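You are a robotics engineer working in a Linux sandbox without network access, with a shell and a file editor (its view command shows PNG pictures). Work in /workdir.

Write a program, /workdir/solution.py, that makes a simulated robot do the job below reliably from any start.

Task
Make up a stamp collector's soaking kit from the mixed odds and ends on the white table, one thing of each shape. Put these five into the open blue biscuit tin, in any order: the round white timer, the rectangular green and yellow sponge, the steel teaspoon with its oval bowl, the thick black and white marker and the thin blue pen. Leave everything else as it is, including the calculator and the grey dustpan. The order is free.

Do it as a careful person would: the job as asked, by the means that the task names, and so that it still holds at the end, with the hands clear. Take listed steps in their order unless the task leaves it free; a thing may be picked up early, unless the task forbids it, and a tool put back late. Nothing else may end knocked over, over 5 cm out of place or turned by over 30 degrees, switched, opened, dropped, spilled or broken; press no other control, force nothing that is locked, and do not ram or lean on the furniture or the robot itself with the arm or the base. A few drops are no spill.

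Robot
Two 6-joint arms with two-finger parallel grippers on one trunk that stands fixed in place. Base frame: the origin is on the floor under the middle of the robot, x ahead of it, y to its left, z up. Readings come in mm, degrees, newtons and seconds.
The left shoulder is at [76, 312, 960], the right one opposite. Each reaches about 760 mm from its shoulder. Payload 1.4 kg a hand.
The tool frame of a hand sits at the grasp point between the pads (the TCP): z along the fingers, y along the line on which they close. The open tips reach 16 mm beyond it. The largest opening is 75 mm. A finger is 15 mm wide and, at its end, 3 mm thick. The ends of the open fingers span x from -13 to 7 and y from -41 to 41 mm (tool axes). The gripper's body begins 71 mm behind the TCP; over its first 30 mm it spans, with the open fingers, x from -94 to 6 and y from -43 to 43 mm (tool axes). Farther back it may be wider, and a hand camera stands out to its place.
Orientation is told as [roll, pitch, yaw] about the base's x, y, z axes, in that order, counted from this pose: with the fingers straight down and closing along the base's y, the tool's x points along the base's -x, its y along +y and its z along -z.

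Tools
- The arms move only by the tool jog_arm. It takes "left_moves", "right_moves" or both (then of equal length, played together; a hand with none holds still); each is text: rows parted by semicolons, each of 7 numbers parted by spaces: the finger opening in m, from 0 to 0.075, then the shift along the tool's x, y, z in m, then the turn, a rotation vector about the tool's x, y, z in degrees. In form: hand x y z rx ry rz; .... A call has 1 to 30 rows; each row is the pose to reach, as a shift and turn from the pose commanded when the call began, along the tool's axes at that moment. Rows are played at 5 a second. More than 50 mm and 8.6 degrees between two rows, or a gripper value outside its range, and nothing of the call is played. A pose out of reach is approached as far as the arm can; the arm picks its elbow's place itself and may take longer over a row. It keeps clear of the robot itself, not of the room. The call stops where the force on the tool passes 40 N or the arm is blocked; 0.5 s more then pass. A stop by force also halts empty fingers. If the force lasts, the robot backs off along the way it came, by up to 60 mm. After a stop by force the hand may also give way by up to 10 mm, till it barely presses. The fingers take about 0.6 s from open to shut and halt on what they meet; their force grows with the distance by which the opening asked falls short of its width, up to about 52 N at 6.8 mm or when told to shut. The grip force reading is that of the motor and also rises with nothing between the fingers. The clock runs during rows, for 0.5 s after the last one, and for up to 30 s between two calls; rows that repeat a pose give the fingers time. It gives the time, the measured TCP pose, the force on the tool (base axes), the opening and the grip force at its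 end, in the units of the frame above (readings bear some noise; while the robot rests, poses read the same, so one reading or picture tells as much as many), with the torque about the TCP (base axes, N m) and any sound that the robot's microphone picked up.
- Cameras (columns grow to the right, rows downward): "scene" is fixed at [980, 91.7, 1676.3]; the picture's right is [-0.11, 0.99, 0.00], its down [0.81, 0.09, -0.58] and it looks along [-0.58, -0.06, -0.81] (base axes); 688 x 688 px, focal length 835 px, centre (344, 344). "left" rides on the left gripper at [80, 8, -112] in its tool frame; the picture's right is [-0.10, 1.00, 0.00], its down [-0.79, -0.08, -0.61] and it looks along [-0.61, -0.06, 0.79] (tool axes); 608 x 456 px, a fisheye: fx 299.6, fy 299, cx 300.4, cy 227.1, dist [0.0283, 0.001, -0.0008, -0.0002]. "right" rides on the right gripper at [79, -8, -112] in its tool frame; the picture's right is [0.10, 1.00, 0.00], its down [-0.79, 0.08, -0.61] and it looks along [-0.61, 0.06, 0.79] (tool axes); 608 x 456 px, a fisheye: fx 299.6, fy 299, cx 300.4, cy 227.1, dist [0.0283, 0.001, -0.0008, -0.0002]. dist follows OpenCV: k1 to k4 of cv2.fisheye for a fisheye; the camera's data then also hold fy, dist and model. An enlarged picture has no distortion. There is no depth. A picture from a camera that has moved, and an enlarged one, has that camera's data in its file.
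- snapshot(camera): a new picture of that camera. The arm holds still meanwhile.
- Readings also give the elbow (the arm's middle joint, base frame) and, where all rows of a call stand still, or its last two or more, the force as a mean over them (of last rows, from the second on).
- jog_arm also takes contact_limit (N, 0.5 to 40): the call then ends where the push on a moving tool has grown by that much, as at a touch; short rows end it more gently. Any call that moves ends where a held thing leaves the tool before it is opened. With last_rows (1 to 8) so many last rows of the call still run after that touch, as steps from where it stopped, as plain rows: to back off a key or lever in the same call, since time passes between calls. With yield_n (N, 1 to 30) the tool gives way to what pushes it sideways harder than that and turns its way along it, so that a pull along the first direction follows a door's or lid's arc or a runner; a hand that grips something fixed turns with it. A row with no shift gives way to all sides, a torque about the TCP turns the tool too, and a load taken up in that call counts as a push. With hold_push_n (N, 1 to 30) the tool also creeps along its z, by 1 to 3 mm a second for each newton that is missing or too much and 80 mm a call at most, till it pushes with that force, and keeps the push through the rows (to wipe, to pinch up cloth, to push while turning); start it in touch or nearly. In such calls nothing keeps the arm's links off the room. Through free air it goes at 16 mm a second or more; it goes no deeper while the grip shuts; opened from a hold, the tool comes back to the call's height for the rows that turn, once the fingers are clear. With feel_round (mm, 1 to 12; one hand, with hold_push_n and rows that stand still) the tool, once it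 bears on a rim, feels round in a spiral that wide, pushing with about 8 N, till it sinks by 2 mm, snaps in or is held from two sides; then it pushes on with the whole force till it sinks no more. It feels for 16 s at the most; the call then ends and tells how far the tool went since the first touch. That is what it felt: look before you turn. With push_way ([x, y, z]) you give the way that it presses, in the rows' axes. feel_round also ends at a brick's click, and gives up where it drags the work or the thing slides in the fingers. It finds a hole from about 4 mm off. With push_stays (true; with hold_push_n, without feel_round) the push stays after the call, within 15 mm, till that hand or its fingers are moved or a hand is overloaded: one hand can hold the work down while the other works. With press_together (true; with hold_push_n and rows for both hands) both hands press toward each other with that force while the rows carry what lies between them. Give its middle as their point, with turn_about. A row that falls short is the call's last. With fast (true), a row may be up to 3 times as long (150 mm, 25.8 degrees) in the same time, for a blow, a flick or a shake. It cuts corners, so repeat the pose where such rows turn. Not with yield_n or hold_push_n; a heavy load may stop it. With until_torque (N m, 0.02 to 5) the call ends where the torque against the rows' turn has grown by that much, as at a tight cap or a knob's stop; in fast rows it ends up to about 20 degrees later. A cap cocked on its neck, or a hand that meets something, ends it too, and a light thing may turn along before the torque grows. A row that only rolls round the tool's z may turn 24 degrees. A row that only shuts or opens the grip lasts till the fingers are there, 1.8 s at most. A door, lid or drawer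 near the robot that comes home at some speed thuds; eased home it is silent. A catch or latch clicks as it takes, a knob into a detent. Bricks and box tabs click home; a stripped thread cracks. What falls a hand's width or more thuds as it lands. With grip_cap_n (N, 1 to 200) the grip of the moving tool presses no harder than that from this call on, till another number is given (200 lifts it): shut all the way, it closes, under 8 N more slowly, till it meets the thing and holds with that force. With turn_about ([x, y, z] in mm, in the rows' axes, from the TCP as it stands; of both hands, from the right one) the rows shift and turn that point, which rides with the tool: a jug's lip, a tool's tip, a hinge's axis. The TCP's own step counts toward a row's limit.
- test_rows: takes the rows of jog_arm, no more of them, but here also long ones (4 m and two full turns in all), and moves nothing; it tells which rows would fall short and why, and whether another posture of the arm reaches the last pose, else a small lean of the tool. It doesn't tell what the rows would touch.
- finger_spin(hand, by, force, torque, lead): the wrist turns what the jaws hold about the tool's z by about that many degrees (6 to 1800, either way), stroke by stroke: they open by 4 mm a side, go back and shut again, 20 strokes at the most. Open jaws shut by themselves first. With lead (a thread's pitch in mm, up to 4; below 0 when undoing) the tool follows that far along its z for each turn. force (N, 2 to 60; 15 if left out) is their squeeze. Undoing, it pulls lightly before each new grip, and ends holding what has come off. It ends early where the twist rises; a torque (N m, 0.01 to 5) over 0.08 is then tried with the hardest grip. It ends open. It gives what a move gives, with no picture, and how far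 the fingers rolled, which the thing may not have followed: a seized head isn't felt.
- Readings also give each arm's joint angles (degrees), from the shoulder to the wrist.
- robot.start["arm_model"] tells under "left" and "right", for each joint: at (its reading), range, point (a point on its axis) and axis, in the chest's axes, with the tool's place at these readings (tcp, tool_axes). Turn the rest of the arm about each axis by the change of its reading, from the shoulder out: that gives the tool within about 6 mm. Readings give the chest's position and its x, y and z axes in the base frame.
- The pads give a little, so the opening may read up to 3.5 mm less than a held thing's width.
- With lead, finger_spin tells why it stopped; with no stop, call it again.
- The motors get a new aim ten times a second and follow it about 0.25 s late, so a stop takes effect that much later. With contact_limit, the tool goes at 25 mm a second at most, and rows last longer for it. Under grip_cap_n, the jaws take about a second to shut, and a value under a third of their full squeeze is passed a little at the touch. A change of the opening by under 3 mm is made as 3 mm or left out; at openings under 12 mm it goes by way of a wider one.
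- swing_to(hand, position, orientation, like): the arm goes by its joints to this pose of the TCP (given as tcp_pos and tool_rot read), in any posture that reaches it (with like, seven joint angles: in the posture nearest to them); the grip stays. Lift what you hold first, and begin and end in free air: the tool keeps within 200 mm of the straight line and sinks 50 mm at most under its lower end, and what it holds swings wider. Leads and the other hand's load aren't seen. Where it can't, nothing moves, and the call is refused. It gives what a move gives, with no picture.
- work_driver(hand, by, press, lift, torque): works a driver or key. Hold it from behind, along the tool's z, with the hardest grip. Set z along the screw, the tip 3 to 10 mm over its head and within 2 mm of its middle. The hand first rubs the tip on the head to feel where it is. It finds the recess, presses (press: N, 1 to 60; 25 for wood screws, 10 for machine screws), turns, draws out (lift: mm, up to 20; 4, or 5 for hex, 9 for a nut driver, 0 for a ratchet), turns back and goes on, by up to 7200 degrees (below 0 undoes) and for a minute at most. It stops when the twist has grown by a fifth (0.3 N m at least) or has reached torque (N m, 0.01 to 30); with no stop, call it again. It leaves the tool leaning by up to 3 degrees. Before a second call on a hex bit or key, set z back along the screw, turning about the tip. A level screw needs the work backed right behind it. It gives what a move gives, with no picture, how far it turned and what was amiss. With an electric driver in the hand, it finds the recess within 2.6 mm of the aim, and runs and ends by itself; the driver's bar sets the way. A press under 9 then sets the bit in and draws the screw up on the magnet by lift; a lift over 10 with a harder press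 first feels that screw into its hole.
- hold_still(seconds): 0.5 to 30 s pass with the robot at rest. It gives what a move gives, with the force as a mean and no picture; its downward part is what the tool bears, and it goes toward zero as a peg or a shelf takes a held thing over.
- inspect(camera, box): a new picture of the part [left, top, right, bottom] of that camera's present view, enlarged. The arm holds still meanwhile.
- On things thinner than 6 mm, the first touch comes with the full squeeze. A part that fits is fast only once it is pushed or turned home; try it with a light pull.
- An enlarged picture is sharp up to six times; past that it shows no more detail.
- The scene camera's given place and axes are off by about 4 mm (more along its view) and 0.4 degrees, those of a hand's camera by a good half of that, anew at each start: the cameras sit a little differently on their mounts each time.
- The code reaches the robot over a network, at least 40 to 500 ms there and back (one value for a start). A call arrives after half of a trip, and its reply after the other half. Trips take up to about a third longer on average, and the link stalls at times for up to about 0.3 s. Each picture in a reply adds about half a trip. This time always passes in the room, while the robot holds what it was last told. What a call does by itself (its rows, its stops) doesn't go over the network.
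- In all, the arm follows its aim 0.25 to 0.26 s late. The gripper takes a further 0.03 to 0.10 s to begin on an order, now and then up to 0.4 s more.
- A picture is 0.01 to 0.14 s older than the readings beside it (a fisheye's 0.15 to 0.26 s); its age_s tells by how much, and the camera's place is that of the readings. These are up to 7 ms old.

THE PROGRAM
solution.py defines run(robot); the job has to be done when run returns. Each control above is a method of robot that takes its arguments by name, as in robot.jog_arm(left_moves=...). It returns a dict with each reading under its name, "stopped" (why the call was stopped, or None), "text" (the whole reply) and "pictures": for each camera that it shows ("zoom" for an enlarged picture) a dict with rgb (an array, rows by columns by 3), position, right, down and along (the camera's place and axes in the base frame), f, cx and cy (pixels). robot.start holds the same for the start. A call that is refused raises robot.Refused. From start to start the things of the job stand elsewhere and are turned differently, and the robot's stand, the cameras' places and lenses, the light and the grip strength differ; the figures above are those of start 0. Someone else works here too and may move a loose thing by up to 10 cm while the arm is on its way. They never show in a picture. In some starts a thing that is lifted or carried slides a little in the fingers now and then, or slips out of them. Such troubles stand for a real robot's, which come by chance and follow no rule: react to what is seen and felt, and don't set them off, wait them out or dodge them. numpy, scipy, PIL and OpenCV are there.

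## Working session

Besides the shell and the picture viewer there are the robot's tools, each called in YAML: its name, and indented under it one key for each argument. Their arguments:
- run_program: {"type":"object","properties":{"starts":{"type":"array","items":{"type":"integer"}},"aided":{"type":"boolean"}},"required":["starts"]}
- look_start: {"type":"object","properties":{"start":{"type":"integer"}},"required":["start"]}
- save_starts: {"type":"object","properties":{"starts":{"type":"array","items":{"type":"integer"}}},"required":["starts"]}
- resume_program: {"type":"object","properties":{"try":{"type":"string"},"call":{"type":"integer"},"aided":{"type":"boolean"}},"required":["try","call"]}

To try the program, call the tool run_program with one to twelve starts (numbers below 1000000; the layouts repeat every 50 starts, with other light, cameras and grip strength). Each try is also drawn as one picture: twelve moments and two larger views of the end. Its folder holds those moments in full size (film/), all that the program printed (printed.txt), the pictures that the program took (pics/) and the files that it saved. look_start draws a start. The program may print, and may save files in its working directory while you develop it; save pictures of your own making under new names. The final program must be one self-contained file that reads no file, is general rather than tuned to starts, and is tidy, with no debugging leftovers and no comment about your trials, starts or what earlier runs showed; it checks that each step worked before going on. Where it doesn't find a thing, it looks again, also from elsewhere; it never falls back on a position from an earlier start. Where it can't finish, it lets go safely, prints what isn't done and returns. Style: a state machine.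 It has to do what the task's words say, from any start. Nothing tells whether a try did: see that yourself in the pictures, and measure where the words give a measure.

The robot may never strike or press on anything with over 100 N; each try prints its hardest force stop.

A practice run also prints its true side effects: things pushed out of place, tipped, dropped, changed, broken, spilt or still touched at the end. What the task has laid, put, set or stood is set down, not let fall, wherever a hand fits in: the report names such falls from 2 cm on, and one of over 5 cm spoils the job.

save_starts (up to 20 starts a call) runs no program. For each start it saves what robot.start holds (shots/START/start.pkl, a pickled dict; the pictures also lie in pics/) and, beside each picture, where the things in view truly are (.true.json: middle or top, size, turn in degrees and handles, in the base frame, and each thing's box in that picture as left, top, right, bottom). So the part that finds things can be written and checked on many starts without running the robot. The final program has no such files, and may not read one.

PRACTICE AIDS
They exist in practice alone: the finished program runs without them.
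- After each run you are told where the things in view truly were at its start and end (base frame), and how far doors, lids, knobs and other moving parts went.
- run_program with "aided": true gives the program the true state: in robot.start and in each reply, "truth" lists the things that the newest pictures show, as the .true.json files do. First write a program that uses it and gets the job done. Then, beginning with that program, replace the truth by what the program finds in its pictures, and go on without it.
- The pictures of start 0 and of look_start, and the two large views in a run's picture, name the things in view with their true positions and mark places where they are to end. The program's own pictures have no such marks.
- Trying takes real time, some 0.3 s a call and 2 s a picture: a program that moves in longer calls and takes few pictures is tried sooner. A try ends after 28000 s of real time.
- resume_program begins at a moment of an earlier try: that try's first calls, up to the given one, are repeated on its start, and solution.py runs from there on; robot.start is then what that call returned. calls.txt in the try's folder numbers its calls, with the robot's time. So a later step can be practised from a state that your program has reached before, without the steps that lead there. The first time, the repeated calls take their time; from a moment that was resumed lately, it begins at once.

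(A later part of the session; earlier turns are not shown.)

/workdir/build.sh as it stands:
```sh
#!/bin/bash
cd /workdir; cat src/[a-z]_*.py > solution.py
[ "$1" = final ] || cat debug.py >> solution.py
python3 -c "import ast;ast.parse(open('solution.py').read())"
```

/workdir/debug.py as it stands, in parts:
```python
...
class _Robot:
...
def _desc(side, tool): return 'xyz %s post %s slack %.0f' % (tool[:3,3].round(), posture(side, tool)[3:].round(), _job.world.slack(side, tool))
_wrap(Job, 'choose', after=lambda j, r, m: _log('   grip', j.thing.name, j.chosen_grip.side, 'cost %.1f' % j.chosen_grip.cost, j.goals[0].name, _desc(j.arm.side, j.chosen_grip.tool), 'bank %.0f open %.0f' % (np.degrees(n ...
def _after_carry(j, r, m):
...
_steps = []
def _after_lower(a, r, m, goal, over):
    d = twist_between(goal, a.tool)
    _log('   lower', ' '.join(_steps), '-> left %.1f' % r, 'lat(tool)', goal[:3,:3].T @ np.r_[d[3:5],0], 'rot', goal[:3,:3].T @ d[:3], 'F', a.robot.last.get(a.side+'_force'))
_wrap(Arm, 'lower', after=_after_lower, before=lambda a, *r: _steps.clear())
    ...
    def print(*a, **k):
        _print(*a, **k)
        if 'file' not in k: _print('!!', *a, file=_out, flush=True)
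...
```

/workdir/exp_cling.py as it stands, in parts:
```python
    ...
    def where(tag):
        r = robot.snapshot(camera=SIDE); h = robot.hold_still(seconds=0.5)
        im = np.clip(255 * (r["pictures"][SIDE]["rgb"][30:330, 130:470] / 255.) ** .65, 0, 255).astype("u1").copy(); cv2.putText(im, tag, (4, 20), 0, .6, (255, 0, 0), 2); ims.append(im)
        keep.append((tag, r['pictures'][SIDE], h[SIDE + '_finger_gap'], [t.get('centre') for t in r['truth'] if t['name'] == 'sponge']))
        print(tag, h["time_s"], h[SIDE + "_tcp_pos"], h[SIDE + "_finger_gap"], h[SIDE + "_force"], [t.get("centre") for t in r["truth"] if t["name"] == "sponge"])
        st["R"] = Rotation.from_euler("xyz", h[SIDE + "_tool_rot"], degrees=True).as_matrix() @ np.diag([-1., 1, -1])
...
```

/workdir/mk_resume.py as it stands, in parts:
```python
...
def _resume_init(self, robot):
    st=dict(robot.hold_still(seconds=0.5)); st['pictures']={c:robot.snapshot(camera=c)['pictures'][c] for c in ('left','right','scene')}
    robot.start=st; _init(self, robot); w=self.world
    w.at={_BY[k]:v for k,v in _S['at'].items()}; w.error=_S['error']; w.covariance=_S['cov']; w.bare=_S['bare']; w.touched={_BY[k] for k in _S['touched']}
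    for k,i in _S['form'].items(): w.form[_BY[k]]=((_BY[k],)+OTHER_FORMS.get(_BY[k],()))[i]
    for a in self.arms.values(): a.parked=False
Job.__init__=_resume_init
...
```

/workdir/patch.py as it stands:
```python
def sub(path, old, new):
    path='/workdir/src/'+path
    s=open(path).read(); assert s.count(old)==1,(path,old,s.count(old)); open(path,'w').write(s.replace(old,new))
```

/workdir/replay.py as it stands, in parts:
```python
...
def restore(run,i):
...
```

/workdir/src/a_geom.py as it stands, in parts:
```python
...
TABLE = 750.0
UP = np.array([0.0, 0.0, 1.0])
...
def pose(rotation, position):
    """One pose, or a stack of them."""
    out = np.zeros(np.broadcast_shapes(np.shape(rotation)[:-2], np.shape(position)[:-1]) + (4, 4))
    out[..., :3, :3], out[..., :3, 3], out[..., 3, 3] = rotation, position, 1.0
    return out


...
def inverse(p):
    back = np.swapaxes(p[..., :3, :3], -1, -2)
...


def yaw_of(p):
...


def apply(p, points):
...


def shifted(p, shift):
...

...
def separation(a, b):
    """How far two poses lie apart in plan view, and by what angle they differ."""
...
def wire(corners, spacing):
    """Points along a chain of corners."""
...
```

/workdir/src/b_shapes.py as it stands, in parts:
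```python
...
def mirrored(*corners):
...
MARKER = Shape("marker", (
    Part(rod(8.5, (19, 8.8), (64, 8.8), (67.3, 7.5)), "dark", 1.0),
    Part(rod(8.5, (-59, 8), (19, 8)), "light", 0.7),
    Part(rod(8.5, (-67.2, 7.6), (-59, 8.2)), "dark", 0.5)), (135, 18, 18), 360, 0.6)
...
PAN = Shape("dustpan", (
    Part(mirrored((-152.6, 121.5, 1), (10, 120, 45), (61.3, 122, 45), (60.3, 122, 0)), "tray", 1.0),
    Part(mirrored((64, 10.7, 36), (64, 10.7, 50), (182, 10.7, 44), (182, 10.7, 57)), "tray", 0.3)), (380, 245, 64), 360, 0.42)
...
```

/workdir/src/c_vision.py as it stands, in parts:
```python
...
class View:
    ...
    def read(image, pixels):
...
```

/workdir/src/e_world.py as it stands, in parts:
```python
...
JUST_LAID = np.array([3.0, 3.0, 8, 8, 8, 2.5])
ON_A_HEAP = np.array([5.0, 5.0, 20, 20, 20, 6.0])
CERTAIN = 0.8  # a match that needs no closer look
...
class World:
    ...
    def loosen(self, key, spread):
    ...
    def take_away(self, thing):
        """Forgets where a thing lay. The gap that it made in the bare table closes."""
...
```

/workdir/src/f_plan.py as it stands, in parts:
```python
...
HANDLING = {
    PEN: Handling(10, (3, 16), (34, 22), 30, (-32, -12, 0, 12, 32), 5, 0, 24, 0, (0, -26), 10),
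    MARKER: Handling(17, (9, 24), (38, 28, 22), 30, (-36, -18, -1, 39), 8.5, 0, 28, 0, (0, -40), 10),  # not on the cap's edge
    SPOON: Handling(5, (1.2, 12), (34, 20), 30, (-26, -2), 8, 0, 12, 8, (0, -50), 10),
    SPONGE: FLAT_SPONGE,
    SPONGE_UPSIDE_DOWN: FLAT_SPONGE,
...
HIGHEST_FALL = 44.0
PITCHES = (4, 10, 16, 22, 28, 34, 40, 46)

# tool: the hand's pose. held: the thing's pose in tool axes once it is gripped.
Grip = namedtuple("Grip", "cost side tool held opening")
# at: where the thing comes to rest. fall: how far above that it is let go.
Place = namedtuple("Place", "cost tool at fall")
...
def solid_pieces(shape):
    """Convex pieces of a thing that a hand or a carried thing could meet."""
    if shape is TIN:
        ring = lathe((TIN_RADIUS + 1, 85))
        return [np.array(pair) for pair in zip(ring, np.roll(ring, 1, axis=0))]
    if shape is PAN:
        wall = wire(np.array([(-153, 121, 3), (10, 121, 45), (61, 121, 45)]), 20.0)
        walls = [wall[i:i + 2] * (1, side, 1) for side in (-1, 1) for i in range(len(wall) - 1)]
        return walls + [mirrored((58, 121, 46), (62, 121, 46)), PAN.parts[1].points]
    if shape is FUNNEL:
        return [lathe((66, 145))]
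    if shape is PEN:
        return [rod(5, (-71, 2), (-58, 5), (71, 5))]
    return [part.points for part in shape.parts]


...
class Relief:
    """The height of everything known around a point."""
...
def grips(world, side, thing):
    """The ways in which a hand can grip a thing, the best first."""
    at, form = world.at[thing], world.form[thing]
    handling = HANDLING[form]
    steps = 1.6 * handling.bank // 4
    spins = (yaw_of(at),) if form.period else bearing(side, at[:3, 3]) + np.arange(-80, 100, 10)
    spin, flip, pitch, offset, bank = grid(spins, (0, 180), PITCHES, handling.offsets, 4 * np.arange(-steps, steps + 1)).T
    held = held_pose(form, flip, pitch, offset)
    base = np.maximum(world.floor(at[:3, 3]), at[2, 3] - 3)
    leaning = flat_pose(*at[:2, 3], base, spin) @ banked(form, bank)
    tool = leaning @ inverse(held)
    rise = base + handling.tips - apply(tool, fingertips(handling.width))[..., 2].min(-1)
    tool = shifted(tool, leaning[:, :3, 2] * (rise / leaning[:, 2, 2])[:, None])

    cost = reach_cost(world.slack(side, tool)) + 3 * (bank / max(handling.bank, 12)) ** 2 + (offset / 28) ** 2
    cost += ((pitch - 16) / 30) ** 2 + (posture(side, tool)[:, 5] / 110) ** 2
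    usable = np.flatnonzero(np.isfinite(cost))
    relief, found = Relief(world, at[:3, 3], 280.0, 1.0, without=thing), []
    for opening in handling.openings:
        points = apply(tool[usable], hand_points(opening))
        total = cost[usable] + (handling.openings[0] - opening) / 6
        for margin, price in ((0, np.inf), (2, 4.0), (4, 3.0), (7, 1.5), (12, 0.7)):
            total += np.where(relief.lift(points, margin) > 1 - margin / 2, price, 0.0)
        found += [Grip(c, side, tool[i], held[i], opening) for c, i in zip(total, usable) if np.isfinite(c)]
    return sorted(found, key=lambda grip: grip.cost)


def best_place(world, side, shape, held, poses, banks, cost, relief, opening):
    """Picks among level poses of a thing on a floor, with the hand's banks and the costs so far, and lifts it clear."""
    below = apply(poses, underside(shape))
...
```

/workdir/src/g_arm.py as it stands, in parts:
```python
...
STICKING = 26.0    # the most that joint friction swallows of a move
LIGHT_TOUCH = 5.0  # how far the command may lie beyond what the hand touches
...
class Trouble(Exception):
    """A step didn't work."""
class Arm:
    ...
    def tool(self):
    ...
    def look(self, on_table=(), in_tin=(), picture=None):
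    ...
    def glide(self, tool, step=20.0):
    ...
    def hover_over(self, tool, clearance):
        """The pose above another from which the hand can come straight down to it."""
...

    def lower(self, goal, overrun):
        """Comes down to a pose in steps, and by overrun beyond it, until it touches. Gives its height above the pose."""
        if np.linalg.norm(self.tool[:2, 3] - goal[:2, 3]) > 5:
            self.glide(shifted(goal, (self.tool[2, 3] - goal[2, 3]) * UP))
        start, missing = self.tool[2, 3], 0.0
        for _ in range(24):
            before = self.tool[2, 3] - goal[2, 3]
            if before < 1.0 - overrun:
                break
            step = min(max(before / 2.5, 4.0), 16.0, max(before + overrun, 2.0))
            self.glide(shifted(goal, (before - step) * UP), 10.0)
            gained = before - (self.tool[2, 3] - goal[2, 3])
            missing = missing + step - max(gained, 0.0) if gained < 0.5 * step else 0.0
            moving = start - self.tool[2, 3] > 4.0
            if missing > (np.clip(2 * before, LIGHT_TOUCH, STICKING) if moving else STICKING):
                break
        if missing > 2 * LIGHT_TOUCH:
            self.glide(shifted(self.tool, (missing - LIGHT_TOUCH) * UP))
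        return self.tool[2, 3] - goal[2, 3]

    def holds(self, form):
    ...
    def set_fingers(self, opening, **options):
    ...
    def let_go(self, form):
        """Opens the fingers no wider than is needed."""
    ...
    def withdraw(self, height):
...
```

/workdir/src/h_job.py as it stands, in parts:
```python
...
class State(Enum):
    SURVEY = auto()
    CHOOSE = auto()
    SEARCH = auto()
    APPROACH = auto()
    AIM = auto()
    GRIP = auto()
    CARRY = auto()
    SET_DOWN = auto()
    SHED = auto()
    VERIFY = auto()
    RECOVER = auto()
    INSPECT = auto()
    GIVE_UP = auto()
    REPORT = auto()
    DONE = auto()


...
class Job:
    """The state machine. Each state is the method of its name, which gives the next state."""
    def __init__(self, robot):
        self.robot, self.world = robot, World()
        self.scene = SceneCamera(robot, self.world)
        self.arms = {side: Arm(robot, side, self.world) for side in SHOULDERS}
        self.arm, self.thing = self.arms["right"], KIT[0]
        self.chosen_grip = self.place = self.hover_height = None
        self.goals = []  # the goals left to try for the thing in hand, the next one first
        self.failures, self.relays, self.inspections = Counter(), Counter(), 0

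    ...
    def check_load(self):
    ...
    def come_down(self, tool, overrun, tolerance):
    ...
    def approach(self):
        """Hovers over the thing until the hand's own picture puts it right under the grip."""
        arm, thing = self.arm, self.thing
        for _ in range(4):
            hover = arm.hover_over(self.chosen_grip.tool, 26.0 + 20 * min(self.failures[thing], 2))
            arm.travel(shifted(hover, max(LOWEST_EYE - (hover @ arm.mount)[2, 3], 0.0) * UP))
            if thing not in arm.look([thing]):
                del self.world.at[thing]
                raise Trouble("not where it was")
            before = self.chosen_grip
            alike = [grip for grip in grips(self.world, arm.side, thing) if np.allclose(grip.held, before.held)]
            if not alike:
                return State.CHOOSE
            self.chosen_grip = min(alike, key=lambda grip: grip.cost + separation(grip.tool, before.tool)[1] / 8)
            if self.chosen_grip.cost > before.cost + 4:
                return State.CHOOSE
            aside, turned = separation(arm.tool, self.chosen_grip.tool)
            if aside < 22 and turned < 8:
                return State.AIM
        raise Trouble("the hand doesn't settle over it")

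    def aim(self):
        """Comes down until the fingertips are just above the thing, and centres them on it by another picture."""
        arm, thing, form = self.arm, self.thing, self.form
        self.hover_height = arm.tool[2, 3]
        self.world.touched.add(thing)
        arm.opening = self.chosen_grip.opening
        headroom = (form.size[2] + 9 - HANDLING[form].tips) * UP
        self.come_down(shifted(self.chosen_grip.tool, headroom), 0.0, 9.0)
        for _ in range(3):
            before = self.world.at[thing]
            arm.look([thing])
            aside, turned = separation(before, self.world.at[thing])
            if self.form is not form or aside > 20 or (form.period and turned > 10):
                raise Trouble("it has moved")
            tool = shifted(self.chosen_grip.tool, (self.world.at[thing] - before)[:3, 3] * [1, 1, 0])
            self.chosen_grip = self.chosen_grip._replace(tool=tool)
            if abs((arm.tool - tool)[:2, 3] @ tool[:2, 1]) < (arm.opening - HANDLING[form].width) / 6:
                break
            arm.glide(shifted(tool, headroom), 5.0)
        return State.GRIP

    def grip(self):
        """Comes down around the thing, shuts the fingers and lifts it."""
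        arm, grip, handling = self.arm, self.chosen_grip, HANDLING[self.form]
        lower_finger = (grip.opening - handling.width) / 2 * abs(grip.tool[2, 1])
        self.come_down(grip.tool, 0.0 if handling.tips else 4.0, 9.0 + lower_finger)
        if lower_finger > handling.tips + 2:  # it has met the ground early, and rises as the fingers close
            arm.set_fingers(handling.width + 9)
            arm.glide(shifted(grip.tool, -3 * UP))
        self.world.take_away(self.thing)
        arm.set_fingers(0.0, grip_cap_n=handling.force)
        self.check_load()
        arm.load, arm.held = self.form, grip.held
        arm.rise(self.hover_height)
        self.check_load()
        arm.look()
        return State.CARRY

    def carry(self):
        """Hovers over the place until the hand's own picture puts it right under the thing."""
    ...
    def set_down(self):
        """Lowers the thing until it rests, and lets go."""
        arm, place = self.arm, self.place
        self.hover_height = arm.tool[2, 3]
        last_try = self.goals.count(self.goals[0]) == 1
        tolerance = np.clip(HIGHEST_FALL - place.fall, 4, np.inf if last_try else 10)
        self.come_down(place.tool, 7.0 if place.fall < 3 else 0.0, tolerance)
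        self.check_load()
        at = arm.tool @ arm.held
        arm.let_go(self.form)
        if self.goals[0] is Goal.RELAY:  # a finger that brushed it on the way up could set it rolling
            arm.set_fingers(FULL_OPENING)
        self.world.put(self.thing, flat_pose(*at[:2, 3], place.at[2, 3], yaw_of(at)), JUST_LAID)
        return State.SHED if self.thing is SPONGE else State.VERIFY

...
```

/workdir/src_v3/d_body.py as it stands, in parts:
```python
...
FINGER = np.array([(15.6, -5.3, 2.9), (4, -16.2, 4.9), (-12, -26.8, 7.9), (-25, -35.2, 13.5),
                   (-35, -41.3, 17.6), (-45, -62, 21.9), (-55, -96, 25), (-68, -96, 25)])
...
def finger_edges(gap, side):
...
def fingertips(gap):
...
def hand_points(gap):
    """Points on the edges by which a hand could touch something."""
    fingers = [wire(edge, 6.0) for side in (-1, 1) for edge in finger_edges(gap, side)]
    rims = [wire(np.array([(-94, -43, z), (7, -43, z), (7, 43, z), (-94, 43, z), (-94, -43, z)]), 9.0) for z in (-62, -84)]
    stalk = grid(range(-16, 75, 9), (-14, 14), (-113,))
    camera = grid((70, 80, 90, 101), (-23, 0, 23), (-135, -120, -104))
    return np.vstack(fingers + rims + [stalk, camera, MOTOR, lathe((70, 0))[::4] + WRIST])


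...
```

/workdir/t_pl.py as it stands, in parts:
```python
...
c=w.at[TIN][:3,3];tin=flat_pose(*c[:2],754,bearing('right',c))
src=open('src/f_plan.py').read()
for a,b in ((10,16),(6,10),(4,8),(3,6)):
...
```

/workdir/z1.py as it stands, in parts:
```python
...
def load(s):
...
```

View /workdir/pics/m.png

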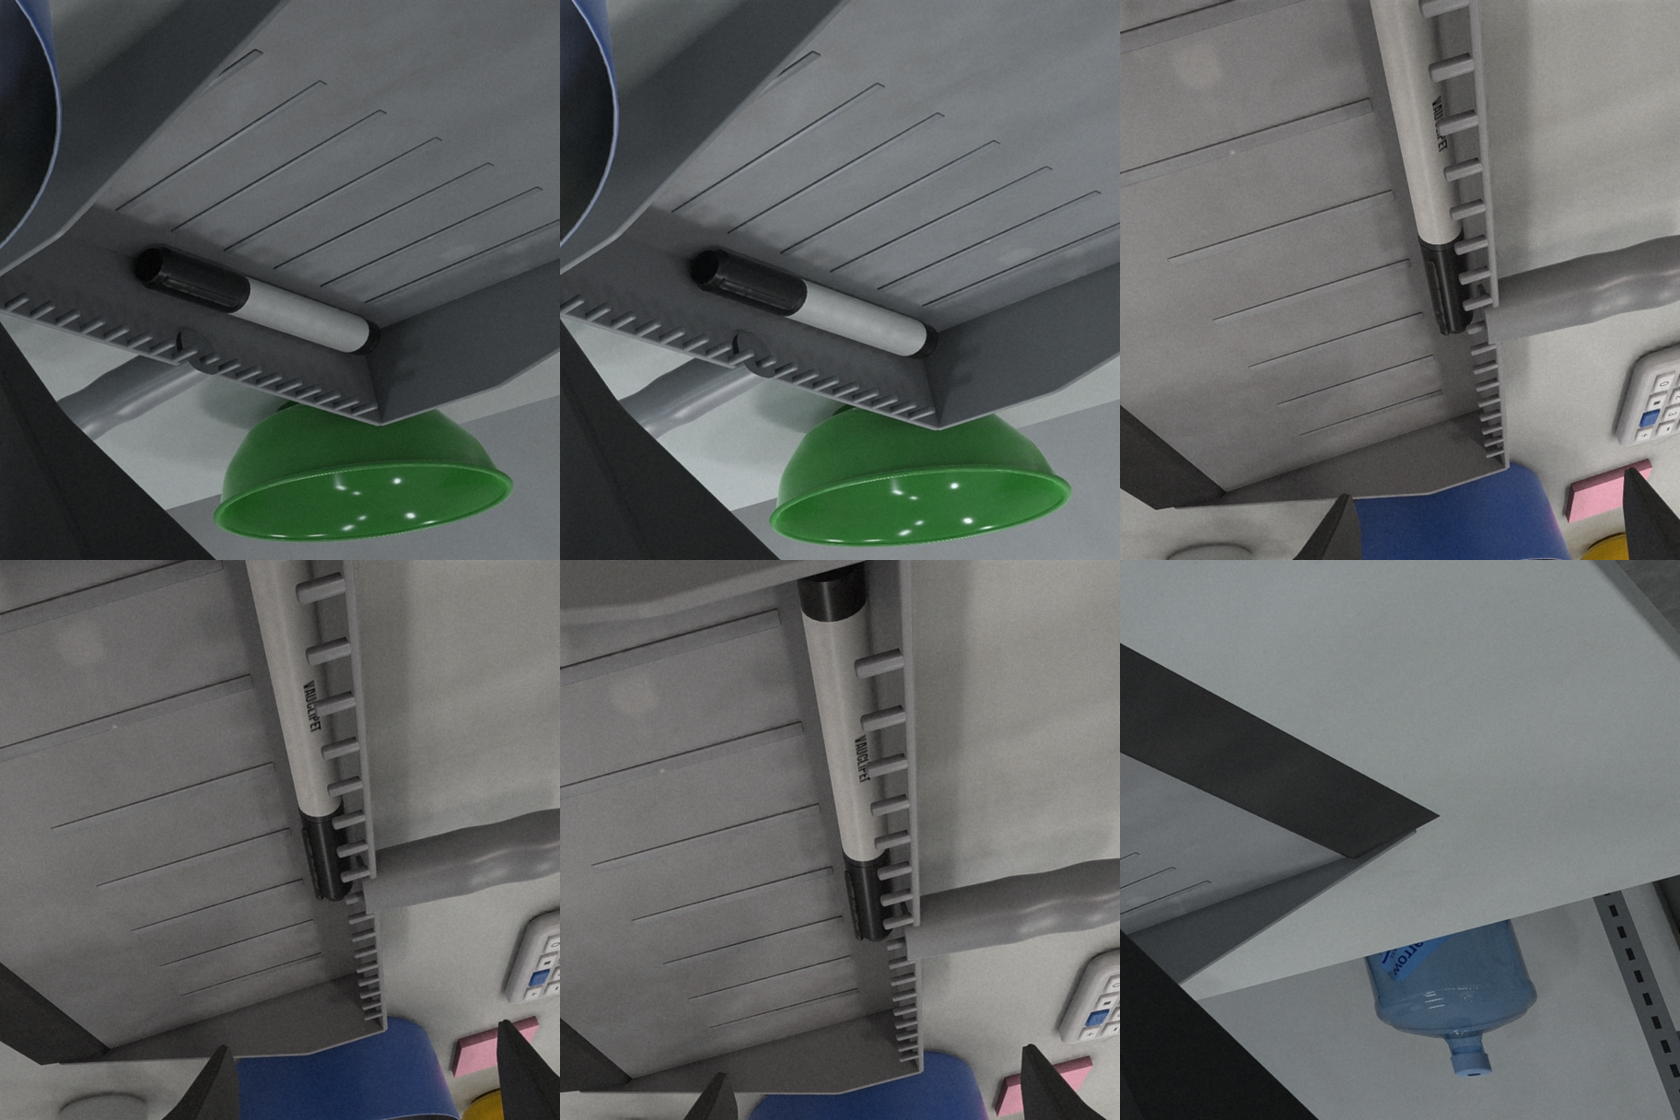

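```bash
cd /workdir && cp -r src src_bak_029 && python3 - <<'E'
from patch import sub
sub('d_body.py','''    """Points on the edges by which a hand could touch something."""
    fingers = [wire(edge, 6.0) for side in (-1, 1) for edge in finger_edges(gap, side)]
''','''    """Points on the edges by which a hand could touch something, and on the line between its fingertips."""
    fingers = [wire(edge, 6.0) for side in (-1, 1) for edge in finger_edges(gap, side)]
    fingers.append(wire(np.array([(0, -gap / 2, FINGER[0, 0]), (0, gap / 2, FINGER[0, 0])]), 3.0))
''')
sub('f_plan.py','''# tool: the hand's pose. held: the thing's pose in tool axes once it is gripped.
Grip = namedtuple("Grip", "cost side tool held opening")
''','''CORNER_BANK, CORNER_OPENING, CORNER_STANDOFF = 44, 29, 32


class Grip(namedtuple("Grip", "cost side tool held opening standoff")):
    """The hand's pose, the thing's pose in tool axes once it is gripped, and how far the hand comes along its fingers."""

    @property
    def entry(self):
        """The pose to which the hand comes straight down."""
        return shifted(self.tool, -self.standoff * self.tool[:3, 2])


''')
sub('f_plan.py','''PITCHES = (4, 10, 16, 22, 28, 34, 40, 46)

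''','''PITCHES = (4, 10, 16, 22, 28, 34, 40, 46)
''')
sub('f_plan.py','mirrored((58, 121, 46), (62, 121, 46))','mirrored((48, 121, 46), (62, 121, 46))')
sub('f_plan.py','''    usable = np.flatnonzero(np.isfinite(cost))
    relief, found = Relief(world, at[:3, 3], 280.0, 1.0, without=thing), []
    for opening in handling.openings:
        points = apply(tool[usable], hand_points(opening))
        total = cost[usable] + (handling.openings[0] - opening) / 6
        for margin, price in ((0, np.inf), (2, 4.0), (4, 3.0), (7, 1.5), (12, 0.7)):
            total += np.where(relief.lift(points, margin) > 1 - margin / 2, price, 0.0)
        found += [Grip(c, side, tool[i], held[i], opening) for c, i in zip(total, usable) if np.isfinite(c)]
''','''    relief, found = Relief(world, at[:3, 3], 280.0, 1.0, without=thing), []
    for opening, standoff in [(opening, 0) for opening in handling.openings] + [(CORNER_OPENING, CORNER_STANDOFF)]:
        usable = np.flatnonzero(np.isfinite(cost) & ((abs(bank) == CORNER_BANK) | (standoff == 0)))
        hand = hand_points(opening)
        if standoff:  # into a corner the fingers feel their way
            hand = np.vstack([hand - standoff * UP, hand[hand[:, 2] < -standoff]])
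        points = apply(tool[usable], hand)
        total = cost[usable] + (handling.openings[0] - opening) / 6 + standoff / 16
        for margin, price in ((0, np.inf), (2, 4.0), (4, 3.0), (7, 1.5), (12, 0.7)):
            total += np.where(relief.lift(points, margin) > 1 - margin / 2, price, 0.0)
        found += [Grip(c, side, tool[i], held[i], opening, standoff) for c, i in zip(total, usable) if np.isfinite(c)]
''')
sub('g_arm.py','''    def lower(self, goal, overrun):
        """Comes down to a pose in steps, and by overrun beyond it, until it touches. Gives its height above the pose."""
        if np.linalg.norm(self.tool[:2, 3] - goal[:2, 3]) > 5:
            self.glide(shifted(goal, (self.tool[2, 3] - goal[2, 3]) * UP))
        start, missing = self.tool[2, 3], 0.0
        for _ in range(24):
            before = self.tool[2, 3] - goal[2, 3]
            if before < 1.0 - overrun:
                break
            step = min(max(before / 2.5, 4.0), 16.0, max(before + overrun, 2.0))
            self.glide(shifted(goal, (before - step) * UP), 10.0)
            gained = before - (self.tool[2, 3] - goal[2, 3])
            missing = missing + step - max(gained, 0.0) if gained < 0.5 * step else 0.0
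            moving = start - self.tool[2, 3] > 4.0
            if missing > (np.clip(2 * before, LIGHT_TOUCH, STICKING) if moving else STICKING):
                break
        if missing > 2 * LIGHT_TOUCH:
            self.glide(shifted(self.tool, (missing - LIGHT_TOUCH) * UP))
        return self.tool[2, 3] - goal[2, 3]
''','''    def lower(self, goal, overrun, up=UP):
        """Comes down to a pose in steps, and by overrun beyond it, until it touches. Gives its height above the pose."""
        def height():
            return (self.tool - goal)[:3, 3] @ up

        start, missing = height(), 0.0
        if np.linalg.norm((self.tool - goal)[:3, 3] - start * up) > 5:
            self.glide(shifted(goal, start * up))
            start = height()
        for _ in range(24):
            before = height()
            if before < 1.0 - overrun:
                break
            step = min(max(before / 2.5, 4.0), 16.0, max(before + overrun, 2.0))
            self.glide(shifted(goal, (before - step) * up), 10.0)
            gained = before - height()
            missing = missing + step - max(gained, 0.0) if gained < 0.5 * step else 0.0
            moving = start - height() > 4.0
            if missing > (np.clip(2 * before, LIGHT_TOUCH, STICKING) if moving else STICKING):
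                break
        if missing > 2 * LIGHT_TOUCH:
            self.glide(shifted(self.tool, (missing - LIGHT_TOUCH) * up))
        return height()
''')
sub('h_job.py','''            hover = arm.hover_over(self.chosen_grip.tool, 26.0''','''            hover = arm.hover_over(self.chosen_grip.entry, 26.0''')
sub('h_job.py','''            aside, turned = separation(arm.tool, self.chosen_grip.tool)
''','''            aside, turned = separation(arm.tool, self.chosen_grip.entry)
''')
sub('h_job.py','''        self.come_down(shifted(self.chosen_grip.tool, headroom), 0.0, 9.0)
        for _ in range(3):
            before = self.world.at[thing]
            arm.look([thing])
''','''        self.come_down(shifted(self.chosen_grip.entry, headroom), 0.0, 9.0)
        for _ in range(3):
            before = self.world.at[thing]
            if thing not in arm.look([thing]) and thing not in self.hard_to_see:
                self.hard_to_see.add(thing)
                raise Trouble("lost sight of it")
''')
sub('h_job.py','''            if abs((arm.tool - tool)[:2, 3] @ tool[:2, 1]) < (arm.opening - HANDLING[form].width) / 6:
                break
            arm.glide(shifted(tool, headroom), 5.0)
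        return State.GRIP
''','''            entry = self.chosen_grip.entry
            if abs((arm.tool - entry)[:2, 3] @ entry[:2, 1]) < (arm.opening - HANDLING[form].width) / 6:
                break
            arm.glide(shifted(entry, headroom), 5.0)
        return State.REACH_IN if self.chosen_grip.standoff else State.GRIP

    def reach_in(self):
        """Takes a thing out of a corner: the fingers go in lengthwise, deeper as they narrow, and come out the same way."""
        arm, grip, handling = self.arm, self.chosen_grip, HANDLING[self.form]
        self.come_down(grip.entry, 0.0, 9.0)
        for opening in (grip.opening, handling.width + 4):
            arm.set_fingers(opening)
            arm.lower(grip.tool, 6.0, -grip.tool[:3, 2])
        self.world.take_away(self.thing)
        arm.set_fingers(0.0, grip_cap_n=handling.force)
        for _ in range(2):
            arm.glide(grip.entry, 7.0)
        return State.LIFT
''')
sub('h_job.py','''        """Comes down around the thing, shuts the fingers and lifts it."""''','''        """Comes down around the thing and shuts the fingers."""''')
sub('h_job.py','''        arm.set_fingers(0.0, grip_cap_n=handling.force)
        self.check_load()
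        arm.load, arm.held = self.form, grip.held
''','''        arm.set_fingers(0.0, grip_cap_n=handling.force)
        return State.LIFT

    def lift(self):
        """Lifts the thing and looks how it lies in the hand."""
        arm = self.arm
        self.check_load()
        arm.load, arm.held = self.form, self.chosen_grip.held
''')
sub('h_job.py','''    GRIP = auto()
''','''    REACH_IN = auto()
    GRIP = auto()
    LIFT = auto()
''')
sub('h_job.py','''        self.failures, self.relays''','''        self.hard_to_see = set()  # the things that the hand's camera has missed from close by
        self.failures, self.relays''')
s=open('debug.py').read()
s=s.replace("def _after_lower(a, r, m, goal, over):","def _after_lower(a, r, m, goal, over, *up):")
s=s.replace("'F', a.robot.last.get(a.side+'_force'))","'F', a.robot.last.get(a.side+'_force'), 'at', a.tool[:3,3].round())")
s=s.replace("'bank %.0f open %.0f' % (np.degrees(np.arcsin(j.chosen_grip.tool[2,1])), j.chosen_grip.opening)","'bank %.0f open %.0f standoff %.0f' % (np.degrees(np.arcsin(j.chosen_grip.tool[2,1])), j.chosen_grip.opening, j.chosen_grip.standoff)")
open('debug.py','w').write(s)
E
cat > t_corner.py <<'E'
from replay import *
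S=pickle.load(open('runs/029_start117/shots.pkl','rb'))
w,shot,s=restore(S,34); at0=w.at[MARKER].copy()
print(apply(inverse(w.at[PAN]),at0[None,:3,3]), yaw_of(w.at[PAN]), yaw_of(at0))
for dx in (3,0,-3,-6,-10,-14,-18,-24,-30):
    w.at[MARKER]=shifted(at0,[dx,0,0]); t0=time.time(); o='%3d'%dx
    for side in ('left','right'):
        G=grips(w,side,MARKER)
        for so in (0,1):
            g=[x for x in G if bool(x.standoff)==so][:1]
            o+=' | %s %s'%(side[0],'c%.1f b%.0f p%.0f o%d y%.0f s%d'%(g[0].cost,np.degrees(np.arcsin(g[0].tool[2,1])),np.degrees(np.arcsin(abs(g[0].held[0,2]))),g[0].opening,g[0].tool[1,3],g[0].standoff) if g else '-')
    print(o,'%.1fs'%(time.time()-t0))
E
python3 t_corner.py
```

```text
[[50.1 37.9  3.2]] 0.08405715938002153 -89.1256711601643
  3 | l - | l c13.7 b44 p10 o29 y207 s32 | r - | r - 0.1s
  0 | l - | l c13.7 b44 p16 o29 y208 s32 | r - | r - 0.1s
 -3 | l - | l c12.2 b44 p16 o29 y208 s32 | r - | r - 0.1s
 -6 | l - | l c12.2 b44 p16 o29 y208 s32 | r - | r - 0.1s
-10 | l - | l c11.5 b44 p16 o29 y208 s32 | r - | r - 0.1s
-14 | l c19.8 b44 p16 o22 y208 s0 | l c11.5 b44 p16 o29 y208 s32 | r - | r - 0.1s
-18 | l c12.8 b44 p16 o22 y208 s0 | l c11.5 b44 p16 o29 y208 s32 | r - | r - 0.1s
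-24 | l c6.0 b12 p22 o22 y209 s0 | l c11.5 b44 p16 o29 y208 s32 | r c22.8 b-44 p46 o38 y160 s0 | r - 0.1s
-30 | l c3.4 b12 p16 o28 y208 s0 | l c11.4 b44 p16 o29 y208 s32 | r c23.1 b-44 p40 o38 y160 s0 | r - 0.1s
```

```bash
cd /workdir && cat > x_stop.py <<'E'
_v=Job.verify
def _verify(self):
    _v(self); return State.DONE
Job.verify=_verify
E
python3 mk_resume.py 029_start117 34 x_stop.py
```

```text
(no output)
```

resume_program:
  try: "029_start117"
  call: 232
  aided: true

```text
start 117: the program ran to its end; ended at 333 s after 42 calls; force stops 0; side effects: none; picture: runs/030_start117/film.png
truly, at the start (base frame, mm): kitchen timer middle [546.0, 230.0, 771.0], turned -90.0 degrees; biscuit tin top [606.0, -100.0, 754.0], turned -90.0 degrees; sponge middle [529.0, 125.0, 770.0]; marker pen middle [606.0, 170.0, 763.0], turned -90.0 degrees; teaspoon middle [410.0, -189.0, 757.0], turned -141.0 degrees; pen middle [512.0, -358.0, 755.0], turned 83.0 degrees; biscuit tin middle [606.0, -100.0, 792.0], turned -90.0 degrees; dial middle [546.0, 230.0, 802.0], turned to 0.0 degrees (shut 0.0, open 355.0); funnel middle [677.0, -320.0, 856.0], turned -90.0 degrees
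truly, at the end (base frame, mm): kitchen timer middle [396.0, -150.0, 767.0], turned -90.0 degrees; sponge middle [599.0, -75.0, 775.0]; teaspoon middle [600.0, -135.0, 761.0], turned -160.0 degrees; dial middle [396.0, -150.0, 798.0], turned to 0.0 degrees (shut 0.0, open 355.0); biscuit tin middle [605.0, -100.0, 792.0], turned -90.0 degrees; glass jar middle [677.0, -324.0, 806.0], turned -95.0 degrees; funnel middle [677.0, -320.0, 856.0], turned -90.0 degrees; dustpan middle [623.0, 170.0, 782.0], turned 180.0 degrees; sticky notes middle [770.0, -150.0, 755.0], turned -90.0 degrees
truly, parts that move: dial turns from 0 (shut) to 355 (open) degrees: 0 at the start, 0 to 0 on the way, 0 at the end
```

```bash
cd /workdir && cut -c1-260 runs/030_start117/out.txt
```

```text
[4] CHOOSE teaspoon
   grip timer right cost 0.0 RELAY xyz [426. -42. 773.] post [16.  3. 10.] slack 104 bank 0 open 75 standoff 0
[6] APPROACH timer
   look#0 right +bisc0.95/0.6 +spon0.73/0.4 +time0.87/1.0 +mark0.65/0.9 +dust0.77/0.4 -teas0.22/0.3 err [-3.5  0.6  1.8 -2.4 -1.7 -3.5] TRUE tin [605.0, -100.0, 792.0]
[9] AIM timer
   lower 3/7 6/6 5/4 4/4 -> left 0.2 lat(tool) [-0.3 -0.6  0.1] rot [ 0.  -0.1  0.2] F [0.7, 0.2, 2.4] at [427. -43. 837.]
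   look#1 right +bisc0.96/0.6 +time0.86/1.0 +mark0.66/0.9 err [-3.5  0.4  1.8 -1.9 -2.4 -2.6] TRUE tin [605.0, -100.0, 792.0]
[14] GRIP timer
   lower 17/16 15/16 13/13 7/8 5/5 4/4 3/3 -> left 0.3 lat(tool) [-0.   0.4  0. ] rot [ 0.1 -0.1 -0.1] F [0.2, -0.4, 2.3] at [426. -43. 773.]
   fingers 0.0 -> 61.1 force 26.7 moved [ 0.3  0.2 -0.5]
[22] LIFT timer
   held [0. 0. 0. 0. 0. 0.] match 0.54 shown 0.60 n 7 gap 61.1
   look#2 right +bisc0.94/0.7 +spon0.68/0.4 err [-3.2  0.6  1.6 -2.2 -3.6 -3.6] TRUE tin [605.0, -100.0, 792.0]
[25] CARRY timer
   held [0. 0. 0. 0. 0. 0.] match 0.47 shown 0.80 n 7 gap 61.1
   look#3 right +dust1.00/0.3 err [-2.9  0.4  1.6 -1.6 -3.3 -2. ] TRUE tin [605.0, -100.0, 792.0]
   place cost 0.0 fall 0 RELAY xyz [ 390. -153.  773.] post [16. -0. -0.] slack 167
[28] SET_DOWN timer
   lower 18/16 12/13 8/8 7/5 2/4 4/4 0/4 0/4 -> left -1.3 lat(tool) [-0.8 -0.4  0.2] rot [-0.1 -0.2 -0.2] F [-5.1, -2.9, 5.6] at [ 391. -153.  771.]
   fingers 75 -> 74.9 force 0.0 moved [-2.3 -0.9 -5.3]
   fingers 75.0 -> 74.9 force 0.1 moved [0.1 0.1 0. ]
[38] VERIFY timer
   fingers 75.0 -> 74.9 force 0.0 moved [0.1 0.  0. ]
   look#4 right +time0.86/1.0 +dust0.85/0.3 err [-3.1  0.5  1.5 -1.7 -3.6 -1. ] TRUE tin [605.0, -100.0, 792.0]
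cpu 6 s, calls 42
```

```bash
cd /workdir && sed -i 's/    for a in self.arms.values(): a.parked=False/    self.relays[TIMER]=5\n    for a in self.arms.values(): a.parked=False/' mk_resume.py && python3 mk_resume.py 029_start117 34 x_stop.py
```

```text
(no output)
```

resume_program:
  try: "029_start117"
  call: 232
  aided: true

```text
start 117: the program ran to its end; ended at 418 s after 117 calls; force stops 0; side effects: none; picture: runs/031_start117/film.png
truly, at the start (base frame, mm): kitchen timer middle [546.0, 230.0, 771.0], turned -90.0 degrees; biscuit tin top [606.0, -100.0, 754.0], turned -90.0 degrees; sponge middle [529.0, 125.0, 770.0]; marker pen middle [606.0, 170.0, 763.0], turned -90.0 degrees; teaspoon middle [410.0, -189.0, 757.0], turned -141.0 degrees; pen middle [512.0, -358.0, 755.0], turned 83.0 degrees; biscuit tin middle [606.0, -100.0, 792.0], turned -90.0 degrees; dial middle [546.0, 230.0, 802.0], turned to 0.0 degrees (shut 0.0, open 355.0); funnel middle [677.0, -320.0, 856.0], turned -90.0 degrees
truly, at the end (base frame, mm): kitchen timer middle [608.0, -73.0, 807.0], turned -97.0 degrees; biscuit tin top [605.0, -100.0, 754.0], turned -90.0 degrees; sponge middle [603.0, -76.0, 774.0]; marker pen middle [667.0, 205.0, 763.0], turned -93.0 degrees; teaspoon middle [600.0, -135.0, 761.0], turned -160.0 degrees; pen middle [608.0, -108.0, 758.0], turned -160.0 degrees; dial middle [606.0, -68.0, 837.0], turned to 0.0 degrees (shut 0.0, open 355.0); biscuit tin middle [605.0, -100.0, 792.0], turned -90.0 degrees; sticky notes middle [770.0, -150.0, 755.0], turned -90.0 degrees; funnel middle [677.0, -320.0, 856.0], turned -90.0 degrees; dustpan middle [638.0, 168.0, 782.0], turned 178.0 degrees; glass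 jar middle [677.0, -324.0, 806.0], turned -95.0 degrees; calculator middle [836.0, 0.0, 760.0], turned -90.0 degrees; bowl middle [802.0, -335.0, 779.0], turned -90.0 degrees
truly, parts that move: dial turns from 0 (shut) to 355 (open) degrees: 0 at the start, 0 to 0 on the way, 0 at the end
lift, marker: not held: the fingers stand at 0 mm
choose, marker: no way to grip it and to lay it down
choose, marker: no way to grip it and to lay it down
choose, marker: no way to grip it and to lay it down
choose, marker: no way to grip it and to lay it down
choose, marker: no way to grip it and to lay it down
choose, marker: no way to grip it and to lay it down
choose, marker: no way to grip it and to lay it down
```

```bash
cd /workdir && cut -c1-260 runs/031_start117/out.txt
```

```text
[4] CHOOSE teaspoon
   grip marker left cost 13.7 RELAY xyz [642. 209. 773.] post [ 46. -15. -83.] slack 120 bank 44 open 29 standoff 32
[5] APPROACH marker
   look#0 left -bisc0.28/0.2 +mark0.87/1.0 -dust0.42/0.7 err [ 3.3  3.1 -2.8  5.1 -7.1 -6.4] TRUE tin [605.0, -100.0, 792.0]
[10] AIM marker
   lower 9/0 -> left -2.2 lat(tool) [-1.6 -0.8 -0.2] rot [ 0.9  0.1 -0.2] F [5.0, -0.9, -2.1] at [620. 219. 820.]
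   look#1 left -bisc0.20/0.2 +mark0.77/1.0 +dust0.60/0.7 err [ 4.8  0.5 -1.9  1.5 -9.5 -8. ] TRUE tin [605.0, -100.0, 792.0]
   look#2 left +time0.87/0.3 +mark0.61/0.9 +dust0.61/0.8 err [  4.7   0.4  -2.    1.6 -10.5  -8.1] TRUE tin [605.0, -100.0, 792.0]
[14] REACH_IN marker
   lower -0/10 8/10 8/7 4/4 4/4 1/2 -> left 0.8 lat(tool) [ 0.1 -0.1 -0.2] rot [ 0.1 -0.  -0. ] F [0.6, -0.2, 1.9] at [620. 221. 796.]
   fingers 29 -> 30.1 force 0.0 moved [ 0.   0.  -0.1]
   lower 16/9 -5/-1 8/6 1/1 0/3 2/5 -1/4 0/5 0/5 -> left -4.6 lat(tool) [0.2 4.8 4.9] rot [-0.7  0.   0.3] F [-4.8, 0.6, 4.7] at [648. 207. 774.]
   fingers 21 -> 20.5 force 0.1 moved [-0.5 -0.2 -2.9]
   lower  -> left -6.3 lat(tool) [-0.2  4.4  4.7] rot [-0.5  0.   0.3] F [-4.6, 1.2, 4.4] at [647. 207. 771.]
   fingers 0.0 -> 0.0 force 0.4 moved [ 3.7 -0.9  3.7]
[34] LIFT marker
!! lift, marker: not held: the fingers stand at 0 mm
[34] RECOVER marker
   fingers 0.0 -> 0.0 force 0.0 moved [-0.1 -0.   0.5]
   fingers 30 -> 30.1 force 0.0 moved [-0.1 -0.3  0. ]
   fingers 75.0 -> 74.6 force 0.1 moved [0.  0.2 0.8]
   reloc marker [665. 201. 750.] was None 0.88/1.0 
   look#3 left +bisc0.68/0.5 -dust0.55/0.8 +mark0.89/1.0 err [ 4.7  0.5 -1.9  1.8 -9.5 -9.4] TRUE tin [605.0, -100.0, 792.0]
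[40] CHOOSE marker
!! choose, marker: no way to grip it and to lay it down
[40] RECOVER marker
   fingers 75.0 -> 74.6 force 0.1 moved [ 0.5 -0.4  1.3]
   fingers 75.0 -> 74.6 force 0.0 moved [0.1 0.  0.1]
   fingers 75.0 -> 74.6 force 0.1 moved [0.  0.  0.1]
   reloc marker [665. 201. 750.] was None 0.89/1.0 
   look#4 left +bisc0.68/0.5 -dust0.55/0.8 +mark0.89/1.0 err [ 4.6  0.5 -1.9  1.8 -9.1 -9.6] TRUE tin [605.0, -100.0, 792.0]
[45] CHOOSE marker
!! choose, marker: no way to grip it and to lay it down
[45] RECOVER marker
   fingers 75.0 -> 74.6 force 0.0 moved [ 0.8 -0.9  1.2]
   fingers 75.0 -> 74.6 force 0.0 moved [ 0.1 -0.   0.1]
   fingers 75.0 -> 74.6 force 0.2 moved [0.1 0.  0.1]
   reloc marker [665. 202. 750.] was None 0.90/1.0 
   look#5 left +bisc0.67/0.5 -dust0.56/0.8 +mark0.90/1.0 err [ 4.6  0.6 -1.9  1.9 -8.9 -9.7] TRUE tin [605.0, -100.0, 792.0]
[50] CHOOSE marker
!! choose, marker: no way to grip it and to lay it down
[50] RECOVER marker
   fingers 75.0 -> 74.6 force 0.0 moved [ 0.5 -0.7  1.2]
   fingers 75.0 -> 74.6 force 0.0 moved [0.  0.  0.1]
   fingers 75.0 -> 74.6 force 0.1 moved [ 0.1 -0.   0.1]
   reloc marker [665. 201. 750.] was None 0.89/1.0 
   look#6 left +bisc0.67/0.5 -dust0.55/0.8 +mark0.90/1.0 err [ 4.6  0.7 -1.9  2.  -8.7 -9.6] TRUE tin [605.0, -100.0, 792.0]
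[55] CHOOSE marker
!! choose, marker: no way to grip it and to lay it down
[55] RECOVER marker
   fingers 75.0 -> 74.6 force 0.2 moved [ 0.6 -0.8  1.1]
   fingers 75.0 -> 74.6 force 0.1 moved [0.  0.  0.1]
   fingers 75.0 -> 74.6 force 0.0 moved [0.1 0.  0.2]
   reloc marker [665. 201. 750.] was None 0.87/1.0 
   look#7 left +bisc0.68/0.5 -dust0.56/0.8 +mark0.87/1.0 err [ 4.6  0.7 -1.9  2.  -8.6 -9.6] TRUE tin [605.0, -100.0, 792.0]
[60] CHOOSE marker
!! choose, marker: no way to grip it and to lay it down
[60] RECOVER marker
   fingers 75.0 -> 74.6 force 0.0 moved [ 0.5 -0.6  1.1]
   fingers 75.0 -> 74.6 force 0.0 moved [0.  0.  0.1]
   fingers 75.0 -> 74.6 force 0.2 moved [0. 0. 0.]
   reloc marker [665. 202. 750.] was None 0.87/1.0 
   look#8 left +bisc0.68/0.5 -dust0.57/0.8 +mark0.87/1.0 err [ 4.6  0.7 -1.9  2.1 -8.6 -9.6] TRUE tin [605.0, -100.0, 792.0]
[65] CHOOSE marker
!! choose, marker: no way to grip it and to lay it down
[65] RECOVER marker
   fingers 75.0 -> 74.6 force 0.1 moved [ 0.6 -0.6  1.1]
   fingers 75.0 -> 74.6 force 0.0 moved [0.  0.  0.1]
   fingers 75.0 -> 74.6 force 0.1 moved [0.  0.  0.1]
   reloc marker [665. 201. 750.] was None 0.85/1.0 
   look#9 left +bisc0.67/0.5 -dust0.56/0.8 +mark0.85/1.0 err [ 4.6  0.8 -1.9  2.1 -8.6 -9.5] TRUE tin [605.0, -100.0, 792.0]
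[70] CHOOSE marker
!! choose, marker: no way to grip it and to lay it down
[70] RECOVER marker
   fingers 75.0 -> 74.6 force 0.1 moved [ 0.6 -0.5  1. ]
   fingers 75.0 -> 74.6 force 0.0 moved [0.  0.  0.1]
   fingers 75.0 -> 74.6 force 0.0 moved [0.  0.  0.1]
   reloc marker [665. 202. 750.] was None 0.87/1.0 
   look#10 left +bisc0.65/0.5 -dust0.53/0.8 +mark0.87/1.0 err [ 4.6  0.8 -1.9  2.1 -8.5 -9.6] TRUE tin [605.0, -100.0, 792.0]
[75] CHOOSE marker
   grip timer right cost 0.4 TIN xyz [424. -44. 772.] post [34.  0.  0.] slack 178 bank 0 open 75 standoff 0
[76] APPROACH timer
   look#11 right +bisc0.93/0.8 +time0.86/1.0 +mark0.60/1.0 -dust0.72/0.8 err [-3.8  0.6  1.  -2.5 -1.5 -3.8] TRUE tin [605.0, -100.0, 792.0]
[79] AIM timer
   lower 5/7 4/5 4/4 5/4 -> left -1.7 lat(tool) [ 0.3  0.2 -0.2] rot [ 0.1 -0.1  0.2] F [4.0, 3.2, -0.1] at [424. -44. 835.]
   look#12 right +bisc0.93/0.8 +time0.89/1.0 +mark0.60/0.9 -dust0.68/0.8 err [-3.7  0.7  1.3 -1.4 -2.8 -1.1] TRUE tin [605.0, -100.0, 792.0]
[84] GRIP timer
   lower 14/16 17/16 14/14 8/8 6/5 4/4 4/3 -> left -0.7 lat(tool) [ 0.3 -0.5 -0.2] rot [0.  0.1 0. ] F [-1.8, -2.0, 2.6] at [424. -44. 772.]
   fingers 0.0 -> 61.4 force 26.5 moved [-1.3  0.3 -0.8]
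[92] LIFT timer
   held [0. 0. 0. 0. 0. 0.] match 0.54 shown 0.60 n 7 gap 61.4
   look#13 right +bisc0.96/0.7 +dust1.00/0.2 err [ -3.5   0.6   3.7 -11.1  -8.8  -6. ] TRUE tin [605.0, -100.0, 792.0]
[95] CARRY timer
   held [0. 0. 0. 0. 0. 0.] match 0.68 shown 0.61 n 7 gap 61.4
   look#14 right +bisc0.75/0.5 +spon0.99/0.7 +mark0.69/0.9 -dust0.57/0.6 +teas0.48/0.6 err [-3.2  0.9  1.5 -5.4  1.6 -4.4] TRUE tin [605.0, -100.0, 792.0]
   place cost 2.0 fall 0 [ 6. 26. 42.] xyz [595. -76. 818.] post [ 33.  -9. -14.] slack 37
[98] SET_DOWN timer
   lower 20/0 6/10 9/8 0/4 0/4 0/4 3/4 2/4 2/4 6/4 4/4 0/2 0/2 0/2 -> left -6.4 lat(tool) [-1.7  0.9  1.2] rot [-0.  -0.3  0. ] F [6.7, 3.1, 0.6] at [597. -75. 812.]
   fingers 75 -> 74.9 force 0.1 moved [0.3 0.6 0. ]
[113] VERIFY timer
   fingers 75.0 -> 74.9 force 0.1 moved [-0.1  0.2  0.5]
   look#15 right +bisc0.83/0.5 +spon0.96/0.5 +time0.64/1.0 +mark0.71/0.9 -dust0.57/0.6 -teas0.46/0.7 err [-3.3  0.9  0.9 -5.7 -0.  -3.3] TRUE tin [605.0, -100.0, 792.0]
cpu 20 s, calls 117
```

```bash
cd /workdir && python3 - <<'E'
from patch import sub
sub('h_job.py','''        self.come_down(grip.entry, 0.0, 9.0)
        for opening in (grip.opening, handling.width + 4):
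            arm.set_fingers(opening)
            arm.lower(grip.tool, 6.0, -grip.tool[:3, 2])
        self.world.take_away(self.thing)
        arm.set_fingers(0.0, grip_cap_n=handling.force)
        for _ in range(2):
            arm.glide(grip.entry, 7.0)
''','''        back = -grip.tool[:3, 2]
        self.come_down(shifted(grip.entry, 6 * UP), 0.0, 9.0)
        arm.lower(shifted(grip.tool, 6 * UP), 0.0, back)
        arm.set_fingers(handling.width + 4)
        arm.lower(arm.tool, 10.0, back)
        self.world.take_away(self.thing)
        self.world.loosen(PAN, JOSTLED)
        arm.set_fingers(0.0, grip_cap_n=handling.force)
        outside = shifted(arm.tool, grip.standoff * back)
        for _ in range(2):
            arm.glide(outside, 7.0)
''')
sub('h_job.py','''        arm.let_go(self.form)
        arm.withdraw(TABLE + 140)
        if thing not in''','''        arm.let_go(self.form)
        arm.withdraw(TABLE + 140)
        self.world.loosen(PAN, JOSTLED)
        if thing not in''')
sub('e_world.py','''ON_A_HEAP =''','''JOSTLED = np.array([0.0, 0.0, 2, 8, 8, 0])
ON_A_HEAP =''')
E
python3 mk_resume.py 029_start117 34 x_stop.py
```

```text
(no output)
```

resume_program:
  try: "029_start117"
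  call: 232
  aided: true

```text
start 117: the program ran to its end; ended at 338 s after 51 calls; force stops 0; side effects: none; picture: runs/032_start117/film.png
truly, at the start (base frame, mm): kitchen timer middle [546.0, 230.0, 771.0], turned -90.0 degrees; biscuit tin top [606.0, -100.0, 754.0], turned -90.0 degrees; sponge middle [529.0, 125.0, 770.0]; marker pen middle [606.0, 170.0, 763.0], turned -90.0 degrees; teaspoon middle [410.0, -189.0, 757.0], turned -141.0 degrees; pen middle [512.0, -358.0, 755.0], turned 83.0 degrees; biscuit tin middle [606.0, -100.0, 792.0], turned -90.0 degrees; dial middle [546.0, 230.0, 802.0], turned to 0.0 degrees (shut 0.0, open 355.0); funnel middle [677.0, -320.0, 856.0], turned -90.0 degrees
truly, at the end (base frame, mm): kitchen timer middle [430.0, -38.0, 767.0], turned -69.0 degrees; sponge middle [599.0, -75.0, 775.0]; marker pen middle [398.0, 64.0, 760.0], turned -111.0 degrees; teaspoon middle [600.0, -135.0, 761.0], turned -160.0 degrees; pen middle [603.0, -103.0, 758.0], turned -160.0 degrees; dial middle [430.0, -38.0, 798.0], turned to 0.0 degrees (shut 0.0, open 355.0); dustpan middle [631.0, 169.0, 782.0], turned 178.0 degrees; biscuit tin middle [605.0, -100.0, 792.0], turned -90.0 degrees; sticky notes middle [770.0, -150.0, 755.0], turned -90.0 degrees; bowl middle [731.0, 365.0, 779.0], turned -90.0 degrees
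truly, parts that move: dial turns from 0 (shut) to 355 (open) degrees: 0 at the start, 0 to 0 on the way, 0 at the end
```

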